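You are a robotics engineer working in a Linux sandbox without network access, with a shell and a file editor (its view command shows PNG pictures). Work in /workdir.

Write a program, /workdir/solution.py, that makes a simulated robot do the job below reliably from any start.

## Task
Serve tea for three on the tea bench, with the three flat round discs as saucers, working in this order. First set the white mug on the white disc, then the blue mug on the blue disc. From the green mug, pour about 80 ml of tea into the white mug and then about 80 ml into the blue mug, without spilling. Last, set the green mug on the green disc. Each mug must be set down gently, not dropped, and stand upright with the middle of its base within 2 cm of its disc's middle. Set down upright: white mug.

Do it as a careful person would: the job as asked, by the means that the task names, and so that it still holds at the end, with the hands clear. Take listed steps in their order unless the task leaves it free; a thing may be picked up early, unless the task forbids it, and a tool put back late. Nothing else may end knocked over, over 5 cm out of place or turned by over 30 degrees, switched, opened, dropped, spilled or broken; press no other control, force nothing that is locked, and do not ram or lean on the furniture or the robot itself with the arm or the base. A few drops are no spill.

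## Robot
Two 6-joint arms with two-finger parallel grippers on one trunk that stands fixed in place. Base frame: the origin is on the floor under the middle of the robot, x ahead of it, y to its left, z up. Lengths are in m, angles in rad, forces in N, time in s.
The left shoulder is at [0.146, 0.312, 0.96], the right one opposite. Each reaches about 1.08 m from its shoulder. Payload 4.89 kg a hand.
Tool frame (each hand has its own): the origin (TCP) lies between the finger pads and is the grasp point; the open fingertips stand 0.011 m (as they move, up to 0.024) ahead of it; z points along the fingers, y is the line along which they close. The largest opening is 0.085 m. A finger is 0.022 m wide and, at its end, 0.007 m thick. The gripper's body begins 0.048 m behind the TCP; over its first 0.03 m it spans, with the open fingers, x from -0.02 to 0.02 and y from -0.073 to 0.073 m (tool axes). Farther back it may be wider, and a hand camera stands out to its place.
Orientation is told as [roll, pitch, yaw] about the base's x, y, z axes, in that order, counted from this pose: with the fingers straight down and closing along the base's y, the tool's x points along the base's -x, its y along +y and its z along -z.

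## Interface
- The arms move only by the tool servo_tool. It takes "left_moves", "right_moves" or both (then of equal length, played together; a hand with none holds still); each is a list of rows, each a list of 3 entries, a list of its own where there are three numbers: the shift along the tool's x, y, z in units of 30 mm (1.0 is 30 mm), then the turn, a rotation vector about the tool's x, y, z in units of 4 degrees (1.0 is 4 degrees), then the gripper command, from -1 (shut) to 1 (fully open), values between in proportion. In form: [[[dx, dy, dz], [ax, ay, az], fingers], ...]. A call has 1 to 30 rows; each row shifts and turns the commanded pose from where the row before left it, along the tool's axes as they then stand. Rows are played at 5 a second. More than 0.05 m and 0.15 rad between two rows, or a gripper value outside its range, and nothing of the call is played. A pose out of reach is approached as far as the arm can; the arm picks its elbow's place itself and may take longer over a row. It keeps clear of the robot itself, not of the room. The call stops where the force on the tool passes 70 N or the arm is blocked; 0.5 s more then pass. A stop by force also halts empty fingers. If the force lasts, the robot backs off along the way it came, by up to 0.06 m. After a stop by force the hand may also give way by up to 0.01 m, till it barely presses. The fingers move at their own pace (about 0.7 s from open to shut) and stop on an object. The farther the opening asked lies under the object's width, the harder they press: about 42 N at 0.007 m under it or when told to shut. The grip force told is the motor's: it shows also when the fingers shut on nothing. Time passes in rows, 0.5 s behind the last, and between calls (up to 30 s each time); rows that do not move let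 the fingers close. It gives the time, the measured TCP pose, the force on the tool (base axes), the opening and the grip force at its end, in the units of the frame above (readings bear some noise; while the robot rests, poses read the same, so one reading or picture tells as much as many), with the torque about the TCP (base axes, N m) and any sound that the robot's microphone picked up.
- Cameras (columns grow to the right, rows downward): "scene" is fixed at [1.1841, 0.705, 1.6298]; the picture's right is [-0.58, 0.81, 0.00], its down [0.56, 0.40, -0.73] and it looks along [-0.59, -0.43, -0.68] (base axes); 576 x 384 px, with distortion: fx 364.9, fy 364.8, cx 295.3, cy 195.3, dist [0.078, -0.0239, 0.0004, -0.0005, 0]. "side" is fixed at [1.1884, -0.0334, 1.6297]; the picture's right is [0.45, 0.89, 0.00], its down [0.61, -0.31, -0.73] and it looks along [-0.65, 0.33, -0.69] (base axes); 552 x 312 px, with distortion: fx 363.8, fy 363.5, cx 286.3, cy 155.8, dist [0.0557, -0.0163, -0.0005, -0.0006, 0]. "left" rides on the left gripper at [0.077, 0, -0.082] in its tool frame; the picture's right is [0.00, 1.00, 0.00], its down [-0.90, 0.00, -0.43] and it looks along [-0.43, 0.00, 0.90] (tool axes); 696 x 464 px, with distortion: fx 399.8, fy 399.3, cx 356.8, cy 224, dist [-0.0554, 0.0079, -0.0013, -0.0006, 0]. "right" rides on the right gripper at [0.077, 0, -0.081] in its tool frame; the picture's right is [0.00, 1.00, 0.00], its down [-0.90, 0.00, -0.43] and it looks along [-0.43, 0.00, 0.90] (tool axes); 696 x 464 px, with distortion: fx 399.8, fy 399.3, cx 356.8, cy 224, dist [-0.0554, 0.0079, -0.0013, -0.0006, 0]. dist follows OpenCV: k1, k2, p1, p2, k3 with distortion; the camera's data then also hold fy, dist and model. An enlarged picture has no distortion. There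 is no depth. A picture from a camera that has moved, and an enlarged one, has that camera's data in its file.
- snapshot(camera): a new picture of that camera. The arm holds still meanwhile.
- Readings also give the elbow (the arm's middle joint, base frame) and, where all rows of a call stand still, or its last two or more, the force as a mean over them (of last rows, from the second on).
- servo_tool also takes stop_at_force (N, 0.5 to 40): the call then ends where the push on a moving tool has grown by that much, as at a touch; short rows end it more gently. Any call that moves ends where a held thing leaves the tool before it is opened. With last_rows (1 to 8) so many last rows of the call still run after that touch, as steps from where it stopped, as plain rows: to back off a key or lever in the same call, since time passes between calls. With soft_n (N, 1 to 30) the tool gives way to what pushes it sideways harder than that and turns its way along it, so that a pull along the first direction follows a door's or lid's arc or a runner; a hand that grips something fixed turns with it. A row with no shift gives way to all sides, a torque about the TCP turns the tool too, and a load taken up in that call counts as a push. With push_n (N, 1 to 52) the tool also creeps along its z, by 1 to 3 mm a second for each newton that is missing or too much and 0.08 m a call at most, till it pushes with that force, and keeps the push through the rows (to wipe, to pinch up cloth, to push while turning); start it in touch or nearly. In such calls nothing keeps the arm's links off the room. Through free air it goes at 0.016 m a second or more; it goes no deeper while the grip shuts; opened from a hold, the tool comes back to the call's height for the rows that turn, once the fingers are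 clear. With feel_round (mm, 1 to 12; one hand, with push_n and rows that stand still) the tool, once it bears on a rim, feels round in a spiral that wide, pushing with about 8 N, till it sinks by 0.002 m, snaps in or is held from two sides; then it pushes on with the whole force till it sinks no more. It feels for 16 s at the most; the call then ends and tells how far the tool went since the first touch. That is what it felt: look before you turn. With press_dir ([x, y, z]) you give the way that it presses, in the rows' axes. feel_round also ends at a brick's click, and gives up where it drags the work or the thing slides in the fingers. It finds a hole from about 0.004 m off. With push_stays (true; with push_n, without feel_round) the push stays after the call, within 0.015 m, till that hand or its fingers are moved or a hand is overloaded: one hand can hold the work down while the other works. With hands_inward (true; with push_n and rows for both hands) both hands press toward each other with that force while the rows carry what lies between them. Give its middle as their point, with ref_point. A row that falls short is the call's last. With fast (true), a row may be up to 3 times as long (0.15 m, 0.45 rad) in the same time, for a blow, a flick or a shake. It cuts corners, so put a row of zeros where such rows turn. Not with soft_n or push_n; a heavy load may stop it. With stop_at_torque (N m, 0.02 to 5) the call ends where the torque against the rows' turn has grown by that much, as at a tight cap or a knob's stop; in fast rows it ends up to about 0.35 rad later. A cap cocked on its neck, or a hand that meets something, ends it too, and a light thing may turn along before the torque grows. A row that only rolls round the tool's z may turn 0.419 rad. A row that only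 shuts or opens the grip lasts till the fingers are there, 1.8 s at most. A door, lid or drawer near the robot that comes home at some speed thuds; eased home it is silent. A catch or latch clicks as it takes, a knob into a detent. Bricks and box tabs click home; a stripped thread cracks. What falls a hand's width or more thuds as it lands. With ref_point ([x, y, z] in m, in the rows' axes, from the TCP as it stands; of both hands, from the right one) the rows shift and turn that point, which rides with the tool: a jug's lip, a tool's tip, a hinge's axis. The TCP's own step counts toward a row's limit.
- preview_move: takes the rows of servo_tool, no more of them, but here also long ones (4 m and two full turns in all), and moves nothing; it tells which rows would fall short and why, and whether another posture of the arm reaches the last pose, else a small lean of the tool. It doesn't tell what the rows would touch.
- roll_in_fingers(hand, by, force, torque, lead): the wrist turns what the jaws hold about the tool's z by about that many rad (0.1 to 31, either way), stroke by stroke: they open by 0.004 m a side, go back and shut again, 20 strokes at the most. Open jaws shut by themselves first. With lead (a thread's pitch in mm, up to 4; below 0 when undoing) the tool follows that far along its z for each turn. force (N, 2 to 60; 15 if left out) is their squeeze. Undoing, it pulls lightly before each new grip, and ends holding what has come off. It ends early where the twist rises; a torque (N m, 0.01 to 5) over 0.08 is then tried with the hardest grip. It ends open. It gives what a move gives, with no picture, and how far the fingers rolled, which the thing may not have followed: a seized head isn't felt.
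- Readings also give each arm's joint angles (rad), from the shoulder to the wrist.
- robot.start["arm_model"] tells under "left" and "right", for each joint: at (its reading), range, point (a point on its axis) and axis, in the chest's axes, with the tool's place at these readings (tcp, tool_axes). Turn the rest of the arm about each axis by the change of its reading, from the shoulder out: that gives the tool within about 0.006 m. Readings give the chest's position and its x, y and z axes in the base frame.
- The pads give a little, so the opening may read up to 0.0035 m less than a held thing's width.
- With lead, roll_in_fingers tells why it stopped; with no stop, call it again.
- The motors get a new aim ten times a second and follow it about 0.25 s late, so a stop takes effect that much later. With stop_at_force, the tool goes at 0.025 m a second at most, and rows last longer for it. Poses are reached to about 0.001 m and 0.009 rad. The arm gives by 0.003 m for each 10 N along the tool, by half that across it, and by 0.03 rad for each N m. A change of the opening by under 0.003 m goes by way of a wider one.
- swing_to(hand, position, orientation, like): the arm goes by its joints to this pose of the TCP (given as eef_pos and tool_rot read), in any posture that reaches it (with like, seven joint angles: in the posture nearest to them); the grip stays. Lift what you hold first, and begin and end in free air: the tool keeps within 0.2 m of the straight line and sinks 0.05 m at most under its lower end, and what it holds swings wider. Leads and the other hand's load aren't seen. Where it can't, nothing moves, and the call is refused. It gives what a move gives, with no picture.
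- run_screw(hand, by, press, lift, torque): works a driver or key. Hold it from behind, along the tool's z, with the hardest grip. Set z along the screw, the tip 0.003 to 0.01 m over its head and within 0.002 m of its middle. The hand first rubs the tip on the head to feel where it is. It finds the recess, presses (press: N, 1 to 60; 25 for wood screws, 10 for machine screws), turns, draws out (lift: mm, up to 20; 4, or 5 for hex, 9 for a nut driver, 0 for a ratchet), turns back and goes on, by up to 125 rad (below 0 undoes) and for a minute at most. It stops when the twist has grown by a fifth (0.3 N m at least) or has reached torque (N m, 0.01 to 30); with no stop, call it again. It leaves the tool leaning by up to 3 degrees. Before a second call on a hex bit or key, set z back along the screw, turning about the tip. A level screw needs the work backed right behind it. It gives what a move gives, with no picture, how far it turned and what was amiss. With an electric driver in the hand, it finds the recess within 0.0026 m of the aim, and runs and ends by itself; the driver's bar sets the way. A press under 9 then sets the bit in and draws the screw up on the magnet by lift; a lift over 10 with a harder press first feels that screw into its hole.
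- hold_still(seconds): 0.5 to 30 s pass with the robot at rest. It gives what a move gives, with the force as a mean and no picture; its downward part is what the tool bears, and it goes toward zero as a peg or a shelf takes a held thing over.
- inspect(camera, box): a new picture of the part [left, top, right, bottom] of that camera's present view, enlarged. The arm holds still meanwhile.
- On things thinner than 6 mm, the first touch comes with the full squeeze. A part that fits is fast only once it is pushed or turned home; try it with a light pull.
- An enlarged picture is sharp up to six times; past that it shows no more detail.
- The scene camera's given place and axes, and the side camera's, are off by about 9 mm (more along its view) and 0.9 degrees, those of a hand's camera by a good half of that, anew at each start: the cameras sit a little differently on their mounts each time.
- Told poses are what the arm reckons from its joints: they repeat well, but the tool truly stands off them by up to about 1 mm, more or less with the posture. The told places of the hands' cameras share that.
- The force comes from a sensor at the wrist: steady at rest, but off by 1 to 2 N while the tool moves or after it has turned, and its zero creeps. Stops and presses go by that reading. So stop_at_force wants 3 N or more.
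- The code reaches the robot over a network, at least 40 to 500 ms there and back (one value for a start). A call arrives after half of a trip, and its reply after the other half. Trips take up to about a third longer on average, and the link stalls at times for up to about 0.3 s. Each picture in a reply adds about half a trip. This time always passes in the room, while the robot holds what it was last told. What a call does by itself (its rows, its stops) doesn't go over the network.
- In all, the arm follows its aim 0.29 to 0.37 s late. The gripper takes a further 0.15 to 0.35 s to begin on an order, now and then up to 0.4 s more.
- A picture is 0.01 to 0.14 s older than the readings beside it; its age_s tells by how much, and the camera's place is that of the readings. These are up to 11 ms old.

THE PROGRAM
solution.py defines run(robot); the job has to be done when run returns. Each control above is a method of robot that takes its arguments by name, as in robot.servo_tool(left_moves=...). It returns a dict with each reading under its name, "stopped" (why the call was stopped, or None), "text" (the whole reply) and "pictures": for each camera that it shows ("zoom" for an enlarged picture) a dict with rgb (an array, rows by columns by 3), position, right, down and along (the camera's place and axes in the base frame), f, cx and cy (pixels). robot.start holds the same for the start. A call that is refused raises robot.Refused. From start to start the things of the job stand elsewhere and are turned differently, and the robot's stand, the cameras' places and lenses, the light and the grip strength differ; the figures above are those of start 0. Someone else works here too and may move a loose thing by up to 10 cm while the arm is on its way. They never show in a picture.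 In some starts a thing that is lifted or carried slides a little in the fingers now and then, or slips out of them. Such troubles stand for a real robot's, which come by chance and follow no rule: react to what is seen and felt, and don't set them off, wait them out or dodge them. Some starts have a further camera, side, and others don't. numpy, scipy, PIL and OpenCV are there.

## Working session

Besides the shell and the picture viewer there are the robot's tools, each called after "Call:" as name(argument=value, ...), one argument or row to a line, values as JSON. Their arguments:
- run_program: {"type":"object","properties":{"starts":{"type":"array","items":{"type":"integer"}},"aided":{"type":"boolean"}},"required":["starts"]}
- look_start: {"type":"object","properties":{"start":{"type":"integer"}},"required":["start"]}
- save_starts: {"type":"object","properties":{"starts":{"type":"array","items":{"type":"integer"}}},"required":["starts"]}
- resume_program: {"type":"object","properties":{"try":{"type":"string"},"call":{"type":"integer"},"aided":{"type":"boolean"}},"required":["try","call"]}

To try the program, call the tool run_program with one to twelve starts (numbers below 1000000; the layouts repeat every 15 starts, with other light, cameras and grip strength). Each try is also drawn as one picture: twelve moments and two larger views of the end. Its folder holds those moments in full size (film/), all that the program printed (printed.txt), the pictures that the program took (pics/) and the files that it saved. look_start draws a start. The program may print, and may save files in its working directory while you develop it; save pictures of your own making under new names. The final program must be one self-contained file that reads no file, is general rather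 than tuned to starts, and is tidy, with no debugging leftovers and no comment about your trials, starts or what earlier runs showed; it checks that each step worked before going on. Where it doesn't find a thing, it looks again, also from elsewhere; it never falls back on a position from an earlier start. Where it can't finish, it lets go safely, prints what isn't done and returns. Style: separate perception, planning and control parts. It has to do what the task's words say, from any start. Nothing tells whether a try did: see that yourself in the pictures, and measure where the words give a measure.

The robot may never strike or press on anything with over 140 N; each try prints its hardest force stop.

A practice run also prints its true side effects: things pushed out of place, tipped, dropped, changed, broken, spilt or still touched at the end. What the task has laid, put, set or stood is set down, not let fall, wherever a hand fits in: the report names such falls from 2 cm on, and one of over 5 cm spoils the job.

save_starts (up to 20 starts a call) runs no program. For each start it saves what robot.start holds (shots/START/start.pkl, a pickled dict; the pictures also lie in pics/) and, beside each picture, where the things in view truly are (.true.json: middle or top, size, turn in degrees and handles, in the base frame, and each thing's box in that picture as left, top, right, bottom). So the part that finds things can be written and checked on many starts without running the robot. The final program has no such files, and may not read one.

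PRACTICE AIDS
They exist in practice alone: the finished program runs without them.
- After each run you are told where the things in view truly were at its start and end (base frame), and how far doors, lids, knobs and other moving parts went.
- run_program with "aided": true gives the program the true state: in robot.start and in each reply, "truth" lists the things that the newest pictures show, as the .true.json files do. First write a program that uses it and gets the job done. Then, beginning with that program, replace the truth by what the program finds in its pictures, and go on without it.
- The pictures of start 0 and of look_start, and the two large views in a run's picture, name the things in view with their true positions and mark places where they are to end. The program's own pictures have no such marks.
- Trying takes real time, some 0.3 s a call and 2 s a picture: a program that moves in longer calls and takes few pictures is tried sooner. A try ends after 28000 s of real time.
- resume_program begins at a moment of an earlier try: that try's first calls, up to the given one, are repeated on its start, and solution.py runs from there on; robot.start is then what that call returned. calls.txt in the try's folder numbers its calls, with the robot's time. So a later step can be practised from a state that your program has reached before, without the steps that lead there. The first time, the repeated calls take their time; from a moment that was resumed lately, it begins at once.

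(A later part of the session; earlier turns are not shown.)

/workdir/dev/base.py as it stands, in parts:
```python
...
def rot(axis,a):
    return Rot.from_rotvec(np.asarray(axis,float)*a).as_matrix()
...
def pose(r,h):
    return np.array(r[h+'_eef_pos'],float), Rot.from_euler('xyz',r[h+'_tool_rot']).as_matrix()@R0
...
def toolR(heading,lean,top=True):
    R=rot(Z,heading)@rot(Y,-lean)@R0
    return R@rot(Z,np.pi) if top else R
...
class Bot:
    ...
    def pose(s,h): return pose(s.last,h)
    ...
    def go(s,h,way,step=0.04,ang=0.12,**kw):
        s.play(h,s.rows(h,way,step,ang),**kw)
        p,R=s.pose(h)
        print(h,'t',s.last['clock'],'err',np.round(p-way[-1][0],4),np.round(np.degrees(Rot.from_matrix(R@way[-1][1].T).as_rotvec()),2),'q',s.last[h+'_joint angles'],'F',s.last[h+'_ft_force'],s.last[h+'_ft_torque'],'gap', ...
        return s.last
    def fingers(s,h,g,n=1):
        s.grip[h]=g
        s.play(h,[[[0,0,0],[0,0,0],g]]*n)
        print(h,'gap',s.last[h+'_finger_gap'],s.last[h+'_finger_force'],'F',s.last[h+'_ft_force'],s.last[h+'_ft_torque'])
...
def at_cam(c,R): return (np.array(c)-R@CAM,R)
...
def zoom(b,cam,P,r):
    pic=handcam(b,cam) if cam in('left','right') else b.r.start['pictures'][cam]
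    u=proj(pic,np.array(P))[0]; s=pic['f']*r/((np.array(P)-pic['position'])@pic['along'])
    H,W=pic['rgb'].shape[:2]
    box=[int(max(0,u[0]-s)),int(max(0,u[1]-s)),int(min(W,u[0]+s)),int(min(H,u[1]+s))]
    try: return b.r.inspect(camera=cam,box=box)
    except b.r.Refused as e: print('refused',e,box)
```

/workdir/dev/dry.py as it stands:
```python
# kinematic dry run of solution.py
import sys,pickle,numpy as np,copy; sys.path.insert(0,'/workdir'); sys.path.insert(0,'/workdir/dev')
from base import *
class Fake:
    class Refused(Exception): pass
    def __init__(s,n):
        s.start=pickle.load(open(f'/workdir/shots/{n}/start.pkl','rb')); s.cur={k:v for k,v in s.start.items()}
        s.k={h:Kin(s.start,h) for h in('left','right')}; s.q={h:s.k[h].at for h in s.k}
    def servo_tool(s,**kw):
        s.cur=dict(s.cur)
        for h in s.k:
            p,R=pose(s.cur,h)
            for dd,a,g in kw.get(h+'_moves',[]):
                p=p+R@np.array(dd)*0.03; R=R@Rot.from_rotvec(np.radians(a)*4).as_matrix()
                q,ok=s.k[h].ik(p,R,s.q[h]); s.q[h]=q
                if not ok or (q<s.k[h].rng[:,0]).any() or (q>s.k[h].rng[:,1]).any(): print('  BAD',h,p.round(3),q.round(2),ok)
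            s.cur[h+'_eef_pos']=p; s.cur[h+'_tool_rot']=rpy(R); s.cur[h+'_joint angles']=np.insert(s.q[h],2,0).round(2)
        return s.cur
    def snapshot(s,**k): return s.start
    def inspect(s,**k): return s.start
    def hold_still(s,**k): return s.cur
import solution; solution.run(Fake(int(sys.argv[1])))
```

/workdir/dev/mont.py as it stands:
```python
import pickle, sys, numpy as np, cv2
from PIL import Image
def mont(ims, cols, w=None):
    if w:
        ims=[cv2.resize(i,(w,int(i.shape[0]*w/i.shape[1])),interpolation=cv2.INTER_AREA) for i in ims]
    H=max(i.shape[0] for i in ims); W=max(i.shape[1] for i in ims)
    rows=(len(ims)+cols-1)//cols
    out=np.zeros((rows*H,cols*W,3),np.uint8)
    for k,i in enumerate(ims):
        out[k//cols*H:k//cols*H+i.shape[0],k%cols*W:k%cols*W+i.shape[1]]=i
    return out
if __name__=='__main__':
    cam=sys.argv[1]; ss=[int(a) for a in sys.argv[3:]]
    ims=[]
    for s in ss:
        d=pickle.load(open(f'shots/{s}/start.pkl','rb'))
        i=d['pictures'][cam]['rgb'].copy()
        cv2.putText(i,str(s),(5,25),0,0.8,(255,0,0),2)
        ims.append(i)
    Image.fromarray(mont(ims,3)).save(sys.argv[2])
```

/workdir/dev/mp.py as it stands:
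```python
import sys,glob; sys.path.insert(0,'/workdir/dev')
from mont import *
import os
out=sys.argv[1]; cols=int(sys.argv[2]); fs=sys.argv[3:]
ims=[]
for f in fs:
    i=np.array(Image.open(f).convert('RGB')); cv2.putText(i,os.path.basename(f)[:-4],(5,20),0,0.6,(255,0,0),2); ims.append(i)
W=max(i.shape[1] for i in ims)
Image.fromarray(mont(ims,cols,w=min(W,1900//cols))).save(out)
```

View /workdir/dev/m.png

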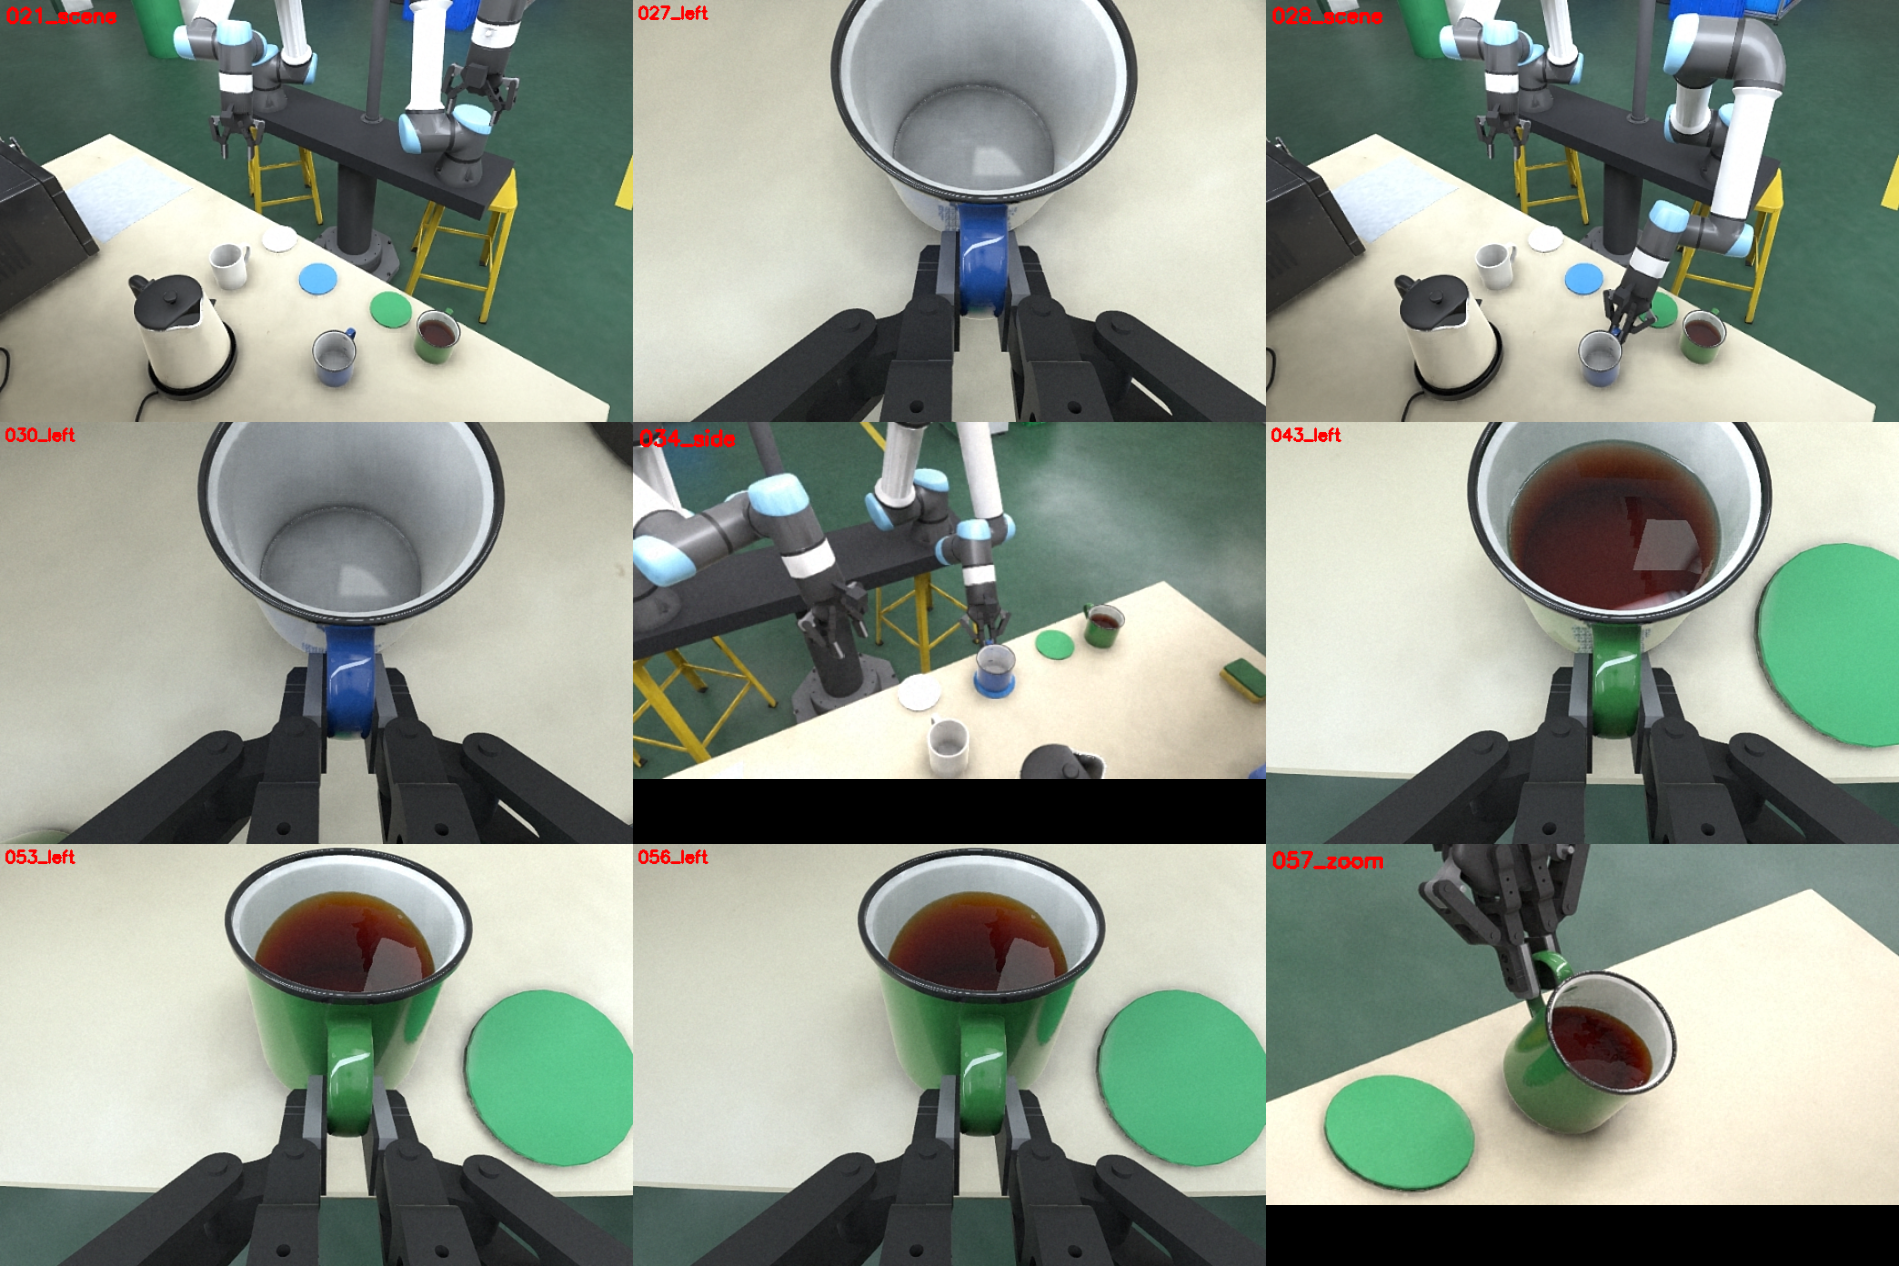

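```bash
cd /workdir; cat > dev/e4.py <<'E'
d=np.radians
def mug(r,near):
    t=min([t for t in r['truth'] if 'mug' in t['name']],key=lambda t:np.linalg.norm(np.array(t['centre'])-near))
    return t
def run(robot):
    b=Bot(robot)
    G=np.array([0.687,0.624,0.8])
    def gp(base,head,r,z,lean=40): return base+rot(Z,head)@np.array([-r,0,z]),toolR(head,d(lean))
    p,R=b.pose('left')
    b.go('left',[([0.55,0.55,1.15],R@rot(Z,-1.2)),([0.6,0.55,1.15],R@rot(Z,-2.4))])
    p,R=gp(G,0,0.068,0.052)
    b.go('left',[(p-0.06*R[:,2]+0.08*Z,R),(p-0.06*R[:,2],R)])
    robot.snapshot(camera='scene')
    for lean,r,z in [(40,.068,.052),(40,.064,.060),(40,.066,.064),(40,.072,.07),(20,.060,.062),(20,.061,.070),(20,.062,.048),(0,.056,.066),(0,.056,.05),(0,.056,.076),(60,.068,.056),(60,.074,.06),(50,.066,.06),(30,.062,.062),(30,.064,.046),(40,.068,.052)]:
        t=mug(b.last,G); head=d(t['yaw']-180) if t['yaw']>0 else d(t['yaw']+180)
        base=np.array(t['centre'])+rot(Z,head)@np.array([0.016,0,0]); base[2]=0.8
        p,R=gp(base,head,r,z,lean)
        b.go('left',[(p,R)],step=0.015)
        b.go('left',[(p,R)],step=0.015)
        b.fingers('left',-1)
        b.go('left',[(p+0.015*Z,R)],step=0.003)
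        t1=mug(b.last,G)
        b.last=robot.hold_still(seconds=5)
        t2=mug(b.last,G)
        print('RES',lean,r,z,'tilt',t1['tilt'],t2['tilt'],t2['foot_top_z'],b.last['left_finger_gap'])
        b.go('left',[(p+0.002*Z,R)],step=0.003)
        b.fingers('left',0)
E
cat dev/base.py dev/e4.py > solution.py
```

```text
(no output)
```

Call:
run_program(
  starts=[0],
  aided=true,
)

```text
start 0: the program ran to its end; ended at 236 s after 115 calls; force stops 0; side effects: none; picture: runs/005_start0/film.png
truly, at the start (base frame, m): mug middle [0.796, 0.127, 0.847], turned 180.0 degrees; wear disc middle [0.636, 0.135, 0.803], turned 18.0 degrees; enamel mug middle [0.839, 0.477, 0.84], turned 180.0 degrees; wear disc middle [0.685, 0.307, 0.803], turned 11.0 degrees; enamel mug middle [0.671, 0.624, 0.84], turned 180.0 degrees; wear disc middle [0.656, 0.504, 0.803], turned 163.0 degrees
truly, at the end (base frame, m): mug middle [0.796, 0.127, 0.847], turned 180.0 degrees; wear disc middle [0.636, 0.135, 0.803], turned 18.0 degrees; enamel mug middle [0.839, 0.477, 0.84], turned 180.0 degrees; wear disc middle [0.685, 0.307, 0.803], turned 11.0 degrees; enamel mug middle [0.665, 0.621, 0.84], turned 179.0 degrees; wear disc middle [0.656, 0.504, 0.803], turned 163.0 degrees; spoons drawer middle [0.818, 0.6, 0.66], slid to 0.0 (shut 0.0, open 0.429); tea towels drawer middle [0.818, 0.6, 0.535], slid to -0.0 (shut 0.0, open 0.429); sponge middle [0.95, 0.83, 0.816]
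truly, parts that move: spoons drawer slides from 0 (shut) to 429 (open) mm: 0 at the start, 0 to 0 on the way, 0 at the end; tea towels drawer slides from 0 (shut) to 429 (open) mm: -0 at the start, -0 to -0 on the way, -0 at the end
42]
left t 194.3 err [ 0.0002 -0.0007 -0.0004] [-0.25 -0.31 -0.04] q [-0.716, 0.372, 0.0, 2.176, 2.957, 1.223, 2.482] F [0.2, -1.9, 3.6] [0.31, 0.11, 0.32] gap 0.0424 0.0
left t 195.2 err [-0.0004  0.0001 -0.0002] [ 0.25  0.03 -0.04] q [-0.714, 0.37, 0.0, 2.176, 2.955, 1.234, 2.48] F [0.5, -2.0, 3.8] [0.32, 0.15, 0.32] gap 0.0424 0.0
left gap 0.0124 41.4 F [0.4, -1.6, 3.5] [0.31, 0.18, 0.34]
left t 198.7 err [ 0.0001  0.0002 -0.0001] [-0.34  0.21 -0.09] q [-0.714, 0.335, 0.0, 2.161, 2.896, 1.229, 2.48] F [1.2, -1.7, -0.5] [0.28, 0.44, 0.3] gap 0.0124 41.8
RES 30 0.062 0.062 tilt 1 1 [0.814, 0.895] 0.0124
left t 205.9 err [ 0.0004  0.0001 -0.0001] [ 0.    0.21 -0.01] q [-0.712, 0.365, 0.0, 2.169, 2.937, 1.232, 2.48] F [0.7, -1.9, 0.0] [0.31, 0.36, 0.33] gap 0.0124 42.3
left gap 0.042 0.0 F [0.0, -2.4, 3.8] [0.37, 0.1, 0.36]
left t 208.3 err [-0.0003 -0.      0.0006] [ 0.    0.21 -0.01] q [-0.716, 0.405, 0.0, 2.182, 2.99, 1.232, 2.478] F [-0.1, -1.9, 3.8] [0.3, 0.1, 0.32] gap 0.042 0.1
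left t 209.3 err [ 0.0005 -0.0006 -0.0006] [ 0.    0.21 -0.01] q [-0.712, 0.408, 0.0, 2.182, 2.993, 1.232, 2.48] F [0.0, -1.5, 3.6] [0.25, 0.1, 0.29] gap 0.042 0.0
left gap 0.0128 41.8 F [-0.1, -3.5, 5.0] [0.28, 0.18, 0.33]
left t 212.7 err [-0.0008  0.0002 -0.    ] [-0.3  -0.08  0.45] q [-0.717, 0.37, 0.0, 2.18, 2.955, 1.229, 2.487] F [0.7, -2.0, 0.0] [0.32, 0.33, 0.28] gap 0.0128 41.7
RES 30 0.064 0.046 tilt 10 10 [0.798, 0.898] 0.0128
left t 219.9 err [-0.0008  0.0005  0.0014] [ 0.09 -0.37 -0.12] q [-0.719, 0.4, 0.0, 2.189, 2.998, 1.223, 2.475] F [-0.2, -2.4, 4.0] [0.26, 0.05, 0.3] gap 0.0128 41.5
left gap 0.0424 0.1 F [0.6, -1.8, 3.5] [0.29, 0.16, 0.32]
left t 222.6 err [ 0.0002  0.0001 -0.    ] [ 0.18  0.12 -0.03] q [-0.777, 0.44, 0.0, 2.279, 3.25, 1.096, 2.477] F [0.8, -2.2, 3.3] [0.31, 0.21, 0.36] gap 0.0424 0.1
left t 223.4 err [ 0.0001  0.0003 -0.0001] [-0.31 -0.22 -0.15] q [-0.782, 0.442, 0.0, 2.281, 3.252, 1.087, 2.477] F [0.6, -2.5, 2.8] [0.33, 0.16, 0.41] gap 0.0424 0.0
left gap 0.0128 41.2 F [0.9, -2.6, 3.0] [0.35, 0.22, 0.41]
left t 227.1 err [ 0.0001 -0.0007 -0.0004] [ 0.    0.01 -0.07] q [-0.777, 0.4, 0.0, 2.278, 3.208, 1.094, 2.477] F [0.8, -1.8, -0.2] [0.28, 0.29, 0.34] gap 0.0128 42.0
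RES 40 0.068 0.052 tilt 9 9 [0.798, 0.897] 0.0128
left t 234.3 err [-0.0004 -0.0004  0.0013] [ 0.17 -0.22  0.48] q [-0.777, 0.433, 0.0, 2.285, 3.255, 1.098, 2.487] F [-0.2, -1.7, 4.2] [0.26, 0.06, 0.39] gap 0.0128 41.5
left gap 0.0428 0.1 F [0.7, -2.1, 2.9] [0.31, 0.17, 0.39]
```

```bash
cd /workdir; grep -E "RES|STOP" $(ls -d runs/*|tail -1)/printed.txt
```

```text
RES 40 0.068 0.052 tilt 9 9 [0.798, 0.896] 0.0128
RES 40 0.064 0.06 tilt 0 0 [0.814, 0.894] 0.0124
RES 40 0.066 0.064 tilt 0 0 [0.815, 0.895] 0.0124
RES 40 0.072 0.07 tilt 0 0 [0.814, 0.895] 0.0128
RES 20 0.06 0.062 tilt 1 1 [0.814, 0.896] 0.0124
RES 20 0.061 0.07 tilt 0 0 [0.814, 0.895] 0.0128
RES 20 0.062 0.048 tilt 1 1 [0.812, 0.895] 0.0128
RES 0 0.056 0.066 tilt 10 10 [0.8, 0.899] 0.0136
RES 0 0.056 0.05 tilt 1 1 [0.813, 0.894] 0.0128
RES 0 0.056 0.076 tilt 13 13 [0.797, 0.903] 0.014
RES 60 0.068 0.056 tilt 0 1 [0.814, 0.895] 0.0124
RES 60 0.074 0.06 tilt 0 0 [0.815, 0.895] 0.0128
RES 50 0.066 0.06 tilt 0 0 [0.815, 0.895] 0.0124
RES 30 0.062 0.062 tilt 1 1 [0.814, 0.895] 0.0124
RES 30 0.064 0.046 tilt 10 10 [0.798, 0.898] 0.0128
RES 40 0.068 0.052 tilt 9 9 [0.798, 0.897] 0.0128
```

```bash
cd /workdir; sed -i 's/^        print(h,.t.,s.last/        if not getattr(s,"quiet",0): print(h,"t",s.last/; s/^        print(h,.gap.,/        if not getattr(s,"quiet",0): print(h,"gap",/' dev/base.py; cat > dev/e5.py <<'E'
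d=np.radians
def mug(r,near):
    t=min([t for t in r['truth'] if 'mug' in t['name']],key=lambda t:np.linalg.norm(np.array(t['centre'])-near))
    return t
def run(robot):
    b=Bot(robot); b.quiet=1
    G=np.array([0.687,0.624,0.8])
    def gp(base,head,r,z,lean=40): return base+rot(Z,head)@np.array([-r,0,z]),toolR(head,d(lean))
    p,R=b.pose('left')
    b.go('left',[([0.55,0.55,1.15],R@rot(Z,-1.2)),([0.6,0.55,1.15],R@rot(Z,-2.4))])
    p,R=gp(G,0,0.068,0.052)
    b.go('left',[(p-0.06*R[:,2]+0.08*Z,R),(p-0.06*R[:,2],R)])
    robot.snapshot(camera='scene')
    for lean,r0,z0 in [(45,0.068,0.062)]:
      for dep in (-0.015,-0.01,-0.005,0,0.005):
        for acr in (-0.008,-0.004,0,0.004):
          r=r0-dep*np.sin(d(lean))-acr*np.cos(d(lean)); z=z0-dep*np.cos(d(lean))+acr*np.sin(d(lean))
          out=[]
          for under in (0.0035,0.005):
            t=mug(b.last,G); head=d(t['yaw']-180) if t['yaw']>0 else d(t['yaw']+180)
            base=np.array(t['centre'])+rot(Z,head)@np.array([0.016,0,0]); base[2]=0.8
            p,R=gp(base,head,r,z,lean)
            b.go('left',[(p,R)],step=0.015)
            b.fingers('left',(0.014-under)/0.0426-1)
            f0=robot.hold_still(seconds=0.5)['left_mean force'][2]
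            b.go('left',[(p+0.012*Z,R)],step=0.003)
            b.last=robot.hold_still(seconds=1)
            t2=mug(b.last,G)
            out.append((t2['tilt'],b.last['left_finger_force'],round(f0-b.last['left_mean force'][2],2)))
            b.go('left',[(p+0.001*Z,R)],step=0.004)
            b.fingers('left',-0.3)
            if t2['tilt']<=1: break
          print('RES',lean,dep,acr,round(r,3),round(z,3),out)
E
cat dev/base.py dev/e5.py > solution.py
```

```text
(no output)
```

Call:
run_program(
  starts=[0],
  aided=true,
)

```text
start 0: the program ran to its end; ended at 378 s after 276 calls; force stops 0; side effects: none; picture: runs/006_start0/film.png
truly, at the start (base frame, m): mug middle [0.796, 0.127, 0.847], turned 180.0 degrees; wear disc middle [0.636, 0.135, 0.803], turned 18.0 degrees; enamel mug middle [0.839, 0.477, 0.84], turned 180.0 degrees; wear disc middle [0.685, 0.307, 0.803], turned 11.0 degrees; enamel mug middle [0.671, 0.624, 0.84], turned 180.0 degrees; wear disc middle [0.656, 0.504, 0.803], turned 163.0 degrees
truly, at the end (base frame, m): mug middle [0.796, 0.127, 0.847], turned 180.0 degrees; wear disc middle [0.636, 0.135, 0.803], turned 18.0 degrees; enamel mug middle [0.839, 0.477, 0.84], turned 180.0 degrees; wear disc middle [0.685, 0.307, 0.803], turned 11.0 degrees; enamel mug middle [0.658, 0.62, 0.84], turned 177.0 degrees; wear disc middle [0.656, 0.504, 0.803], turned 163.0 degrees; spoons drawer middle [0.818, 0.6, 0.66], slid to 0.0 (shut 0.0, open 0.429); tea towels drawer middle [0.818, 0.6, 0.535], slid to -0.0 (shut 0.0, open 0.429); sponge middle [0.95, 0.83, 0.816]
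truly, parts that move: spoons drawer slides from 0 (shut) to 429 (open) mm: 0 at the start, 0 to 0 on the way, 0 at the end; tea towels drawer slides from 0 (shut) to 429 (open) mm: -0 at the start, -0 to -0 on the way, -0 at the end
RES 45 -0.015 -0.008 0.084 0.067 [(6, 13.5, 1.85), (6, 23.0, 2.37)]
RES 45 -0.015 -0.004 0.081 0.07 [(7, 14.6, 2.58), (6, 22.8, 3.36)]
RES 45 -0.015 0 0.079 0.073 [(6, 14.4, 3.28), (1, 23.2, 4.0)]
RES 45 -0.015 0.004 0.076 0.075 [(7, 13.9, 2.41), (1, 22.1, 3.8)]
RES 45 -0.01 -0.008 0.081 0.063 [(7, 12.6, 2.03), (6, 21.9, 2.15)]
RES 45 -0.01 -0.004 0.078 0.066 [(7, 14.0, 1.28), (7, 22.1, 2.08)]
RES 45 -0.01 0 0.075 0.069 [(7, 14.2, 2.26), (1, 22.3, 4.48)]
RES 45 -0.01 0.004 0.072 0.072 [(7, 13.1, 2.44), (1, 22.7, 4.52)]
RES 45 -0.005 -0.008 0.077 0.06 [(7, 12.8, 2.16), (6, 22.2, 2.79)]
RES 45 -0.005 -0.004 0.074 0.063 [(8, 13.0, 1.93), (8, 22.3, 2.52)]
RES 45 -0.005 0 0.072 0.066 [(6, 13.8, 3.23), (1, 20.9, 3.97)]
RES 45 -0.005 0.004 0.069 0.068 [(8, 14.3, 2.89), (0, 20.2, 3.48)]
RES 45 0 -0.008 0.074 0.056 [(7, 12.5, 0.45), (8, 21.7, 2.19)]
RES 45 0 -0.004 0.071 0.059 [(8, 13.0, 1.55), (8, 21.6, 1.83)]
RES 45 0 0 0.068 0.062 [(6, 7.5, 1.72), (5, 20.9, 3.83)]
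RES 45 0 0.004 0.065 0.065 [(0, 8.4, 3.53)]
RES 45 0.005 -0.008 0.07 0.053 [(7, 13.2, 2.6), (7, 21.9, 1.43)]
RES 45 0.005 -0.004 0.067 0.056 [(7, 12.4, 1.77), (7, 20.6, 3.43)]
RES 45 0.005 0 0.064 0.058 [(7, 9.0, 2.52), (2, 21.0, 3.69)]
RES 45 0.005 0.004 0.062 0.061 [(7, 9.1, 4.67), (1, 20.8, 3.18)]
```

```bash
cd /workdir; cat > dev/e6.py <<'E'
d=np.radians
def mug(r,near):
    t=min([t for t in r['truth'] if 'mug' in t['name']],key=lambda t:np.linalg.norm(np.array(t['centre'])-near))
    return {k:t[k] for k in ('centre','yaw','tilt','handles')}
def run(robot):
    b=Bot(robot); b.quiet=0
    G=np.array([0.687,0.624,0.8]); B=np.array([0.855,0.477,0.8]); W=np.array([0.815,0.127,0.8])
    def gp(base,head,r,z,lean=45): return base+rot(Z,head)@np.array([-r,0,z]),toolR(head,d(lean))
    p,R=b.pose('left')
    b.go('left',[([0.55,0.55,1.15],R@rot(Z,-1.2)),([0.6,0.55,1.15],R@rot(Z,-2.4))],ang=0.14)
    p,R=b.pose('right')
    b.go('right',[([0.5,0.0,1.2],R@rot(Z,-1.2)),([0.6,0.0,1.15],R@rot(Z,-2.4)),at_cam([0.72,0.22,1.25],toolR(d(55),d(55)))],ang=0.14)
    p,R=gp(G,0,0.071,0.0705)
    b.go('left',[(p-0.06*R[:,2]+0.08*Z,R)])
    robot.snapshot(camera='left')
    b.go('left',[(p-0.06*R[:,2],R)])
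    robot.snapshot(camera='left')
    b.go('left',[(p,R)],step=0.015)
    b.fingers('left',-1)
    robot.snapshot(camera='left')
    b.go('left',[(p+0.02*Z,R)],step=0.005)
    robot.snapshot(camera='left')
    Rg=R; lip=np.array([0.043,0,0.08]); tcp=np.array([-0.071,0,0.0705])
    def at(L,tilt):
        M=rot(Y,d(tilt)); return L+M@(tcp-lip),M@Rg
    def lippos(t): return B+np.array([-0.018,0,0.08+0.008+0.025/np.tan(d(max(t,30)))])
    b.go('left',[at(B+[-0.07,0,0.14],0)],step=0.015)
    print('F',robot.hold_still(seconds=2)['left_mean force'])
    robot.snapshot(camera='left')
    b.go('left',[at(lippos(25),25)],step=0.015,ang=d(3))
    cur=25
    for t in (28,31,34,37,40,43,46,49,52):
        b.go('left',[at(lippos(t),t)],ang=d(1))
        r=robot.snapshot(camera='left'); print(t,mug(r,b.pose('left')[0]))
        zoom(b,'right',B+0.07*Z,0.08)
        if t in (37,46): zoom(b,'scene',B+0.1*Z,0.1)
    b.last=robot.hold_still(seconds=3)
    robot.snapshot(camera='left'); zoom(b,'right',B+0.07*Z,0.08)
    b.go('left',[at(lippos(40),40),at(lippos(25),25),at(B+[-0.07,0,0.14],0)],step=0.015,ang=d(3))
    print('F',robot.hold_still(seconds=2)['left_mean force'])
    r=robot.snapshot(camera='left'); zoom(b,'right',B+0.07*Z,0.08)
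    print(r['truth'])
E
cat dev/base.py dev/e6.py > solution.py; sed -i "s/def hold_still(s,\*\*k): return s.cur/def hold_still(s,**k): return dict(s.cur,**{'left_mean force':[0,0,0]})/; s/def snapshot(s,\*\*k): return s.start/def snapshot(s,**k): return dict(s.start,truth=[dict(name='mug',centre=[0,0,0],yaw=0,tilt=0,handles=0)])/" dev/dry.py; python3 dev/dry.py 0 | cut -c1-120 | grep -E "BAD|Error|err"
```

```text
left t 0.0 err [ 0.  0. -0.] [0. 0. 0.] q [-0.48  0.11  0.    1.43  1.55  1.57  1.92] F [0.0, 0.0, 0.0] [0.0, 0.0, 0.0] 
  BAD right [0.705 0.188 1.142] [ 0.57  0.61  1.13  2.52  1.44 -3.07] True
  BAD right [0.714 0.205 1.141] [ 0.56  0.65  1.1   2.59  1.38 -3.18] True
  BAD right [0.724 0.222 1.141] [ 0.55  0.7   1.06  2.64  1.31 -3.28] True
  BAD right [0.733 0.239 1.14 ] [ 0.55  0.75  1.    2.67  1.23 -3.39] True
right t 0.0 err [ 0.  0. -0.] [ 0. -0.  0.] q [ 0.55  0.75  0.    1.    2.67  1.23 -3.39] F [0.0, 0.0, 0.0] [0.0, 0.0, 0
left t 0.0 err [0. 0. 0.] [-0.  0. -0.] q [-0.88  0.03  0.    2.32  2.91  0.99  2.43] F [0.0, 0.0, 0.0] [0.0, 0.0, 0.0] 
left t 0.0 err [0. 0. 0.] [-0. -0. -0.] q [-0.88  0.24  0.    2.39  3.2   0.99  2.43] F [0.0, 0.0, 0.0] [0.0, 0.0, 0.0] 
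left t 0.0 err [-0.  0.  0.] [-0. -0. -0.] q [-0.8   0.44  0.    2.3   3.35  1.04  2.51] F [0.0, 0.0, 0.0] [0.0, 0.0, 0.
left t 0.0 err [-0.  0. -0.] [-0.  0. -0.] q [-0.8   0.38  0.    2.3   3.29  1.04  2.51] F [0.0, 0.0, 0.0] [0.0, 0.0, 0.
left t 0.0 err [0. 0. 0.] [-0. -0. -0.] q [-0.44  0.32  0.    2.24  3.3   1.27  2.82] F [0.0, 0.0, 0.0] [0.0, 0.0, 0.0] 
left t 0.0 err [0. 0. 0.] [-0. -0. -0.] q [-0.33  0.34  0.    1.76  2.42  1.46  2.83] F [0.0, 0.0, 0.0] [0.0, 0.0, 0.0] 
left t 0.0 err [ 0. -0.  0.] [-0. -0. -0.] q [-0.32  0.35  0.    1.7   2.33  1.48  2.84] F [0.0, 0.0, 0.0] [0.0, 0.0, 0.
left t 0.0 err [-0. -0.  0.] [-0. -0. -0.] q [-0.31  0.36  0.    1.64  2.24  1.5   2.84] F [0.0, 0.0, 0.0] [0.0, 0.0, 0.
left t 0.0 err [ 0. -0.  0.] [ 0. -0.  0.] q [-0.3   0.39  0.    1.59  2.16  1.51  2.84] F [0.0, 0.0, 0.0] [0.0, 0.0, 0.
left t 0.0 err [-0. -0.  0.] [ 0. -0.  0.] q [-0.3   0.41  0.    1.53  2.07  1.53  2.85] F [0.0, 0.0, 0.0] [0.0, 0.0, 0.
left t 0.0 err [ 0. -0.  0.] [ 0. -0.  0.] q [-0.29  0.44  0.    1.46  1.99  1.55  2.85] F [0.0, 0.0, 0.0] [0.0, 0.0, 0.
left t 0.0 err [ 0. -0. -0.] [ 0. -0.  0.] q [-0.28  0.47  0.    1.4   1.9   1.56  2.86] F [0.0, 0.0, 0.0] [0.0, 0.0, 0.
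left t 0.0 err [ 0. -0.  0.] [-0.  0.  0.] q [-0.28  0.5   0.    1.33  1.81  1.58  2.87] F [0.0, 0.0, 0.0] [0.0, 0.0, 0.
left t 0.0 err [ 0. -0.  0.] [-0. -0.  0.] q [-0.27  0.54  0.    1.25  1.73  1.59  2.87] F [0.0, 0.0, 0.0] [0.0, 0.0, 0.
left t 0.0 err [ 0. -0.  0.] [-0. -0.  0.] q [-0.26  0.58  0.    1.17  1.64  1.6   2.88] F [0.0, 0.0, 0.0] [0.0, 0.0, 0.
left t 0.0 err [-0. -0. -0.] [-0. -0. -0.] q [-0.44  0.32  0.    2.24  3.3   1.27  2.82] F [0.0, 0.0, 0.0] [0.0, 0.0, 0.
```

```bash
cd /workdir; sed -i 's/toolR(d(55),d(55))/toolR(d(30),d(50))/' dev/e6.py; cat dev/base.py dev/e6.py > solution.py;  python3 dev/dry.py 0 | cut -c1-120 | grep -E "BAD|Error"
```

```text
  BAD right [0.732 0.227 1.138] [ 0.65  0.75  0.96  2.58  1.67 -3.06] True
```

```bash
cd /workdir; sed -i 's/toolR(d(30),d(50))/toolR(d(22),d(48))/' dev/e6.py; cat dev/base.py dev/e6.py > solution.py;  python3 dev/dry.py 0 | cut -c1-120 | grep -E "BAD|Error"
```

```text
(no output)
```

Call:
run_program(
  starts=[0],
  aided=true,
)

```text
start 0: the program ran to its end; ended at 55 s after 51 calls; force stops 0; side effects: spilled 41 ml or g; mug is still touched; something was spilt; picture: runs/007_start0/film.png
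truly, at the start (base frame, m): mug middle [0.796, 0.127, 0.847], turned 180.0 degrees; wear disc middle [0.636, 0.135, 0.803], turned 18.0 degrees; enamel mug middle [0.839, 0.477, 0.84], turned 180.0 degrees; wear disc middle [0.685, 0.307, 0.803], turned 11.0 degrees; enamel mug middle [0.671, 0.624, 0.84], turned 180.0 degrees; wear disc middle [0.656, 0.504, 0.803], turned 163.0 degrees
truly, at the end (base frame, m): mug middle [0.796, 0.127, 0.847], turned 180.0 degrees; wear disc middle [0.636, 0.135, 0.803], turned 18.0 degrees; enamel mug middle [0.856, 0.476, 0.84], turned -179.0 degrees; wear disc middle [0.685, 0.307, 0.803], turned 11.0 degrees; enamel mug middle [0.726, 0.477, 0.9], turned 180.0 degrees; wear disc middle [0.656, 0.504, 0.803], turned 163.0 degrees; kettle lid middle [1.011, 0.214, 1.015], turned to -0.0 degrees (shut 0.0, open 82.0); kettle switch middle [0.914, 0.162, 0.838], turned to 0.0 degrees (shut 0.0, open 14.0); kettle middle [1.01, 0.186, 0.914], turned -90.0 degrees; kettle base middle [1.01, 0.218, 0.811], turned -90.0 degrees
truly, parts that move: kettle lid turns from 0 (shut) to 82 (open) degrees: -0 at the start, -0 to -0 on the way, -0 at the end; kettle switch turns from 0 (shut) to 14 (open) degrees: 0 at the start, 0 to 0 on the way, 0 at the end; spoons drawer slides from 0 (shut) to 429 (open) mm: 0 at the start, 0 to 0 on the way, 0 at the end; tea towels drawer slides from 0 (shut) to 429 (open) mm: -0 at the start, -0 to -0 on the way, -0 at the end
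andles': [[0.74, 0.477, 0.978]]}
left t 43.4 err [ 0.0006 -0.0004  0.0005] [-0.4   0.1   0.26] q [-0.264, 0.585, 0.0, 1.166, 1.628, 1.595, 2.883] F [0.0, -1.3, 1.1] [0.24, -0.16, 0.2] gap 0.0128 41.9
52 {'centre': [0.77, 0.476, 0.93], 'yaw': 180.0, 'tilt': 52, 'handles': [[0.744, 0.477, 0.982]]}
left t 52.0 err [ 0.      0.0005 -0.0001] [ 0.    0.19 -0.21] q [-0.438, 0.321, 0.0, 2.239, 3.293, 1.265, 2.819] F [0.8, -1.8, 0.7] [0.25, 0.41, 0.37] gap 0.0128 41.9
F [0.75, -1.91, 0.78]
[{'name': 'mug', 'centre': [0.796, 0.127, 0.847], 'size': [0.116, 0.078, 0.095], 'yaw': 180.0, 'tilt': 0, 'foot_top_z': [0.8, 0.895], 'handles': [[0.743, 0.127, 0.855]]}, {'name': 'wear disc', 'centre': [0.636, 0.135, 0.803], 'size': [0.1, 0.098, 0.006], 'yaw': 18.0, 'tilt': 0, 'foot_top_z': [0.8, 0.806]}, {'name': 'enamel mug', 'centre': [0.856, 0.476, 0.84], 'size': [0.118, 0.086, 0.08], 'yaw': -179.0, 'tilt': 0, 'foot_top_z': [0.8, 0.88], 'handles': [[0.8, 0.476, 0.851]]}, {'name': 'wear disc', 'centre': [0.685, 0.307, 0.803], 'size': [0.1, 0.098, 0.006], 'yaw': 11.0, 'tilt': 0, 'foot_top_z': [0.8, 0.806]}, {'name': 'enamel mug', 'centre': [0.726, 0.477, 0.9], 'size': [0.118, 0.086, 0.08], 'yaw': 180.0, 'tilt': 0, 'foot_top_z': [0.86, 0.941], 'handles': [[0.669, 0.477, 0.912]]}, {'name': 'wear disc', 'centre': [0.656, 0.504, 0.803], 'size': [0.1, 0.098, 0.006], 'yaw': 163.0, 'tilt': 0, 'foot_top_z': [0.8, 0.806]}, {'name': 'kettle lid', 'centre': [1.011, 0.214, 1.015], 'handles': [[1.01, 0.23, 1.038]], 'moves': 'turns', 'axis': [1.0, 0.0, 0.0], 'pivot': [1.01, 0.156, 1.015], 'now': -0.0, 'shut_open': [0.0, 82.0]}, {'name': 'spoons drawer', 'centre': [0.818, 0.6, 0.66], 'handles': [[0.577, 0.6, 0.686]], 'moves': 'slides', 'axis': [-1.0, 0.0, 0.0], 'now': 0.0, 'shut_open': [0.0, 0.429]}, {'name':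 'kettle switch', 'centre': [0.914, 0.162, 0.838], 'handles': [[0.909, 0.16, 0.842]], 'moves': 'turns', 'axis': [0.5, -0.87, 0.0], 'pivot': [0.947, 0.182, 0.838], 'now': 0.0, 'shut_open': [0.0, 14.0]}, {'name': 'kettle', 'centre': [1.01, 0.186, 0.914], 'size': [0.219, 0.156, 0.196], 'yaw': -90.0, 'tilt': 0, 'foot_top_z': [0.816, 1.012], 'handles': [[1.01, 0.093, 0.929]]}, {'name': 'kettle base', 'centre': [1.01, 0.218, 0.811], 'size': [0.179, 0.179, 0.023], 'yaw': -90.0, 'tilt': 0, 'foot_top_z': [0.8, 0.823]}, {'name': 'tea towels drawer', 'centre': [0.818, 0.6, 0.535], 'handles': [[0.577, 0.6, 0.56]], 'moves': 'slides', 'axis': [-1.0, 0.0, 0.0], 'now': -0.0, 'shut_open': [0.0, 0.429]}]
```

```bash
cd /workdir; ls runs/007_start0/pics/*.png | xargs -n1 basename | tr '\n' ' '
```

```text
000_left.png 000_right.png 000_scene.png 000_side.png 005_left.png 007_left.png 011_left.png 013_left.png 017_left.png 021_left.png 022_zoom.png 024_left.png 025_zoom.png 027_left.png 029_zoom.png 031_left.png 032_zoom.png 033_zoom.png 035_left.png 036_zoom.png 038_left.png 039_zoom.png 042_left.png 043_zoom.png 044_zoom.png 046_left.png 047_zoom.png 049_left.png 050_zoom.png 053_left.png 054_zoom.png 058_left.png 059_zoom.png 
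```

```bash
cd /workdir; P=runs/007_start0/pics; python3 dev/mp.py dev/m.png 4 $P/*zoom.png; python3 dev/mp.py dev/m2.png 4 $(ls $P/*left.png | tail -16); cut -c1-200 runs/007_start0/printed.txt | head -34
```

```text
left t 4.3 err [-0.0003 -0.0002 -0.0002] [-0.05  0.2   0.  ] q [-0.48, 0.113, 0.0, 1.433, 1.541, 1.571, 1.918] F [0.6, -1.0, 4.2] [0.18, -0.03, 0.2] gap 0.0852 0.0
right t 10.6 err [-0.0004  0.0003 -0.0008] [-0.26  0.13  0.11] q [0.679, 0.764, 0.0, 0.906, 2.482, 1.789, -2.944] F [0.6, -3.4, 0.4] [0.47, -0.08, 0.39] gap 0.0852 0.0
left t 13.1 err [ 0.0003  0.0004 -0.0003] [ 0.16 -0.38  0.19] q [-0.881, 0.03, 0.0, 2.325, 2.929, 0.993, 2.438] F [0.2, -3.0, 3.9] [0.38, 0.21, 0.48] gap 0.0852 0.1
left t 14.3 err [-0.0002 -0.0001  0.0006] [ 0.   -0.03  0.09] q [-0.88, 0.237, 0.0, 2.395, 3.201, 0.995, 2.435] F [0.8, -2.9, 3.9] [0.36, 0.29, 0.47] gap 0.0852 0.1
left t 16.2 err [-0.     -0.0005 -0.0005] [-0.08  0.08  0.07] q [-0.799, 0.436, 0.0, 2.306, 3.349, 1.04, 2.515] F [1.2, -2.6, 3.7] [0.32, 0.29, 0.44] gap 0.0852 0.0
left gap 0.0128 41.3 F [0.9, -2.3, 3.1] [0.32, 0.2, 0.44]
left t 20.2 err [-0.0001 -0.0008 -0.0008] [ 0.08 -0.09  0.12] q [-0.798, 0.38, 0.0, 2.302, 3.295, 1.04, 2.515] F [0.8, -2.6, 0.0] [0.34, 0.52, 0.43] gap 0.0128 41.7
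left t 23.2 err [0.0003 0.0005 0.0009] [-0.28  0.02 -0.37] q [-0.44, 0.319, 0.0, 2.241, 3.293, 1.258, 2.819] F [0.9, -2.0, -0.1] [0.29, 0.53, 0.35] gap 0.0128 42.0
F [0.66, -2.08, -0.14]
left t 28.4 err [-0.0004  0.0002 -0.0002] [ 0.16 -0.11  0.15] q [-0.325, 0.335, 0.0, 1.761, 2.429, 1.464, 2.836] F [-0.5, -1.8, 1.1] [0.33, 0.25, 0.3] gap 0.0128 42.1
left t 30.0 err [ 0.0006  0.     -0.0004] [0.05 0.21 0.11] q [-0.316, 0.349, 0.0, 1.696, 2.327, 1.484, 2.84] F [0.2, -1.9, 0.5] [0.34, 0.22, 0.29] gap 0.0128 42.0
28 {'centre': [0.767, 0.477, 0.923], 'yaw': -180.0, 'tilt': 28, 'handles': [[0.722, 0.477, 0.96]]}
left t 31.5 err [-0.0001  0.0005  0.0006] [ 0.11 -0.04  0.12] q [-0.311, 0.363, 0.0, 1.642, 2.238, 1.499, 2.841] F [0.3, -1.3, -0.2] [0.23, 0.17, 0.25] gap 0.0128 41.7
31 {'centre': [0.766, 0.478, 0.927], 'yaw': -180.0, 'tilt': 31, 'handles': [[0.723, 0.478, 0.965]]}
left t 33.4 err [-0.0003 -0.0002 -0.0006] [-0.28 -0.12  0.15] q [-0.304, 0.386, 0.0, 1.588, 2.159, 1.51, 2.845] F [-0.3, -1.5, 0.0] [0.25, 0.06, 0.22] gap 0.0128 41.9
34 {'centre': [0.766, 0.477, 0.925], 'yaw': 180.0, 'tilt': 34, 'handles': [[0.725, 0.477, 0.966]]}
left t 35.2 err [0.0004 0.     0.0004] [ 0.28  0.32 -0.28] q [-0.293, 0.415, 0.0, 1.518, 2.063, 1.538, 2.845] F [0.1, -1.5, 0.9] [0.25, 0.05, 0.24] gap 0.0128 42.0
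37 {'centre': [0.767, 0.477, 0.925], 'yaw': 180.0, 'tilt': 37, 'handles': [[0.728, 0.477, 0.968]]}
left t 36.9 err [-0.0004 -0.0007 -0.0004] [-0.    0.3   0.09] q [-0.286, 0.442, 0.0, 1.461, 1.983, 1.548, 2.857] F [-0.2, -1.5, 0.4] [0.25, -0.02, 0.23] gap 0.0128 42.2
40 {'centre': [0.766, 0.476, 0.925], 'yaw': -180.0, 'tilt': 40, 'handles': [[0.73, 0.476, 0.97]]}
left t 38.4 err [0.0001 0.0003 0.0003] [-0.17 -0.52  0.08] q [-0.284, 0.466, 0.0, 1.403, 1.911, 1.555, 2.859] F [0.3, -1.4, 0.9] [0.26, -0.01, 0.19] gap 0.0128 42.2
43 {'centre': [0.768, 0.477, 0.927], 'yaw': 180.0, 'tilt': 43, 'handles': [[0.733, 0.477, 0.973]]}
left t 40.2 err [ 0.0002 -0.0001  0.0005] [ 0.11  0.03 -0.32] q [-0.274, 0.504, 0.0, 1.325, 1.813, 1.578, 2.862] F [0.1, -0.9, 0.9] [0.19, -0.08, 0.22] gap 0.0128 41.9
46 {'centre': [0.768, 0.477, 0.928], 'yaw': 180.0, 'tilt': 46, 'handles': [[0.736, 0.477, 0.976]]}
left t 41.9 err [-0.0002  0.0003 -0.0004] [0.23 0.07 0.19] q [-0.269, 0.543, 0.0, 1.25, 1.724, 1.592, 2.878] F [0.4, -1.2, 1.0] [0.21, -0.07, 0.19] gap 0.0128 41.1
49 {'centre': [0.768, 0.477, 0.928], 'yaw': -180.0, 'tilt': 49, 'handles': [[0.74, 0.477, 0.978]]}
left t 43.4 err [ 0.0006 -0.0004  0.0005] [-0.4   0.1   0.26] q [-0.264, 0.585, 0.0, 1.166, 1.628, 1.595, 2.883] F [0.0, -1.3, 1.1] [0.24, -0.16, 0.2] gap 0.0128 41.9
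52 {'centre': [0.77, 0.476, 0.93], 'yaw': 180.0, 'tilt': 52, 'handles': [[0.744, 0.477, 0.982]]}
left t 52.0 err [ 0.      0.0005 -0.0001] [ 0.    0.19 -0.21] q [-0.438, 0.321, 0.0, 2.239, 3.293, 1.265, 2.819] F [0.8, -1.8, 0.7] [0.25, 0.41, 0.37] gap 0.0128 41.9
F [0.75, -1.91, 0.78]
[{'name': 'mug', 'centre': [0.796, 0.127, 0.847], 'size': [0.116, 0.078, 0.095], 'yaw': 180.0, 'tilt': 0, 'foot_top_z': [0.8, 0.895], 'handles': [[0.743, 0.127, 0.855]]}, {'name': 'wear disc', 'centre
```

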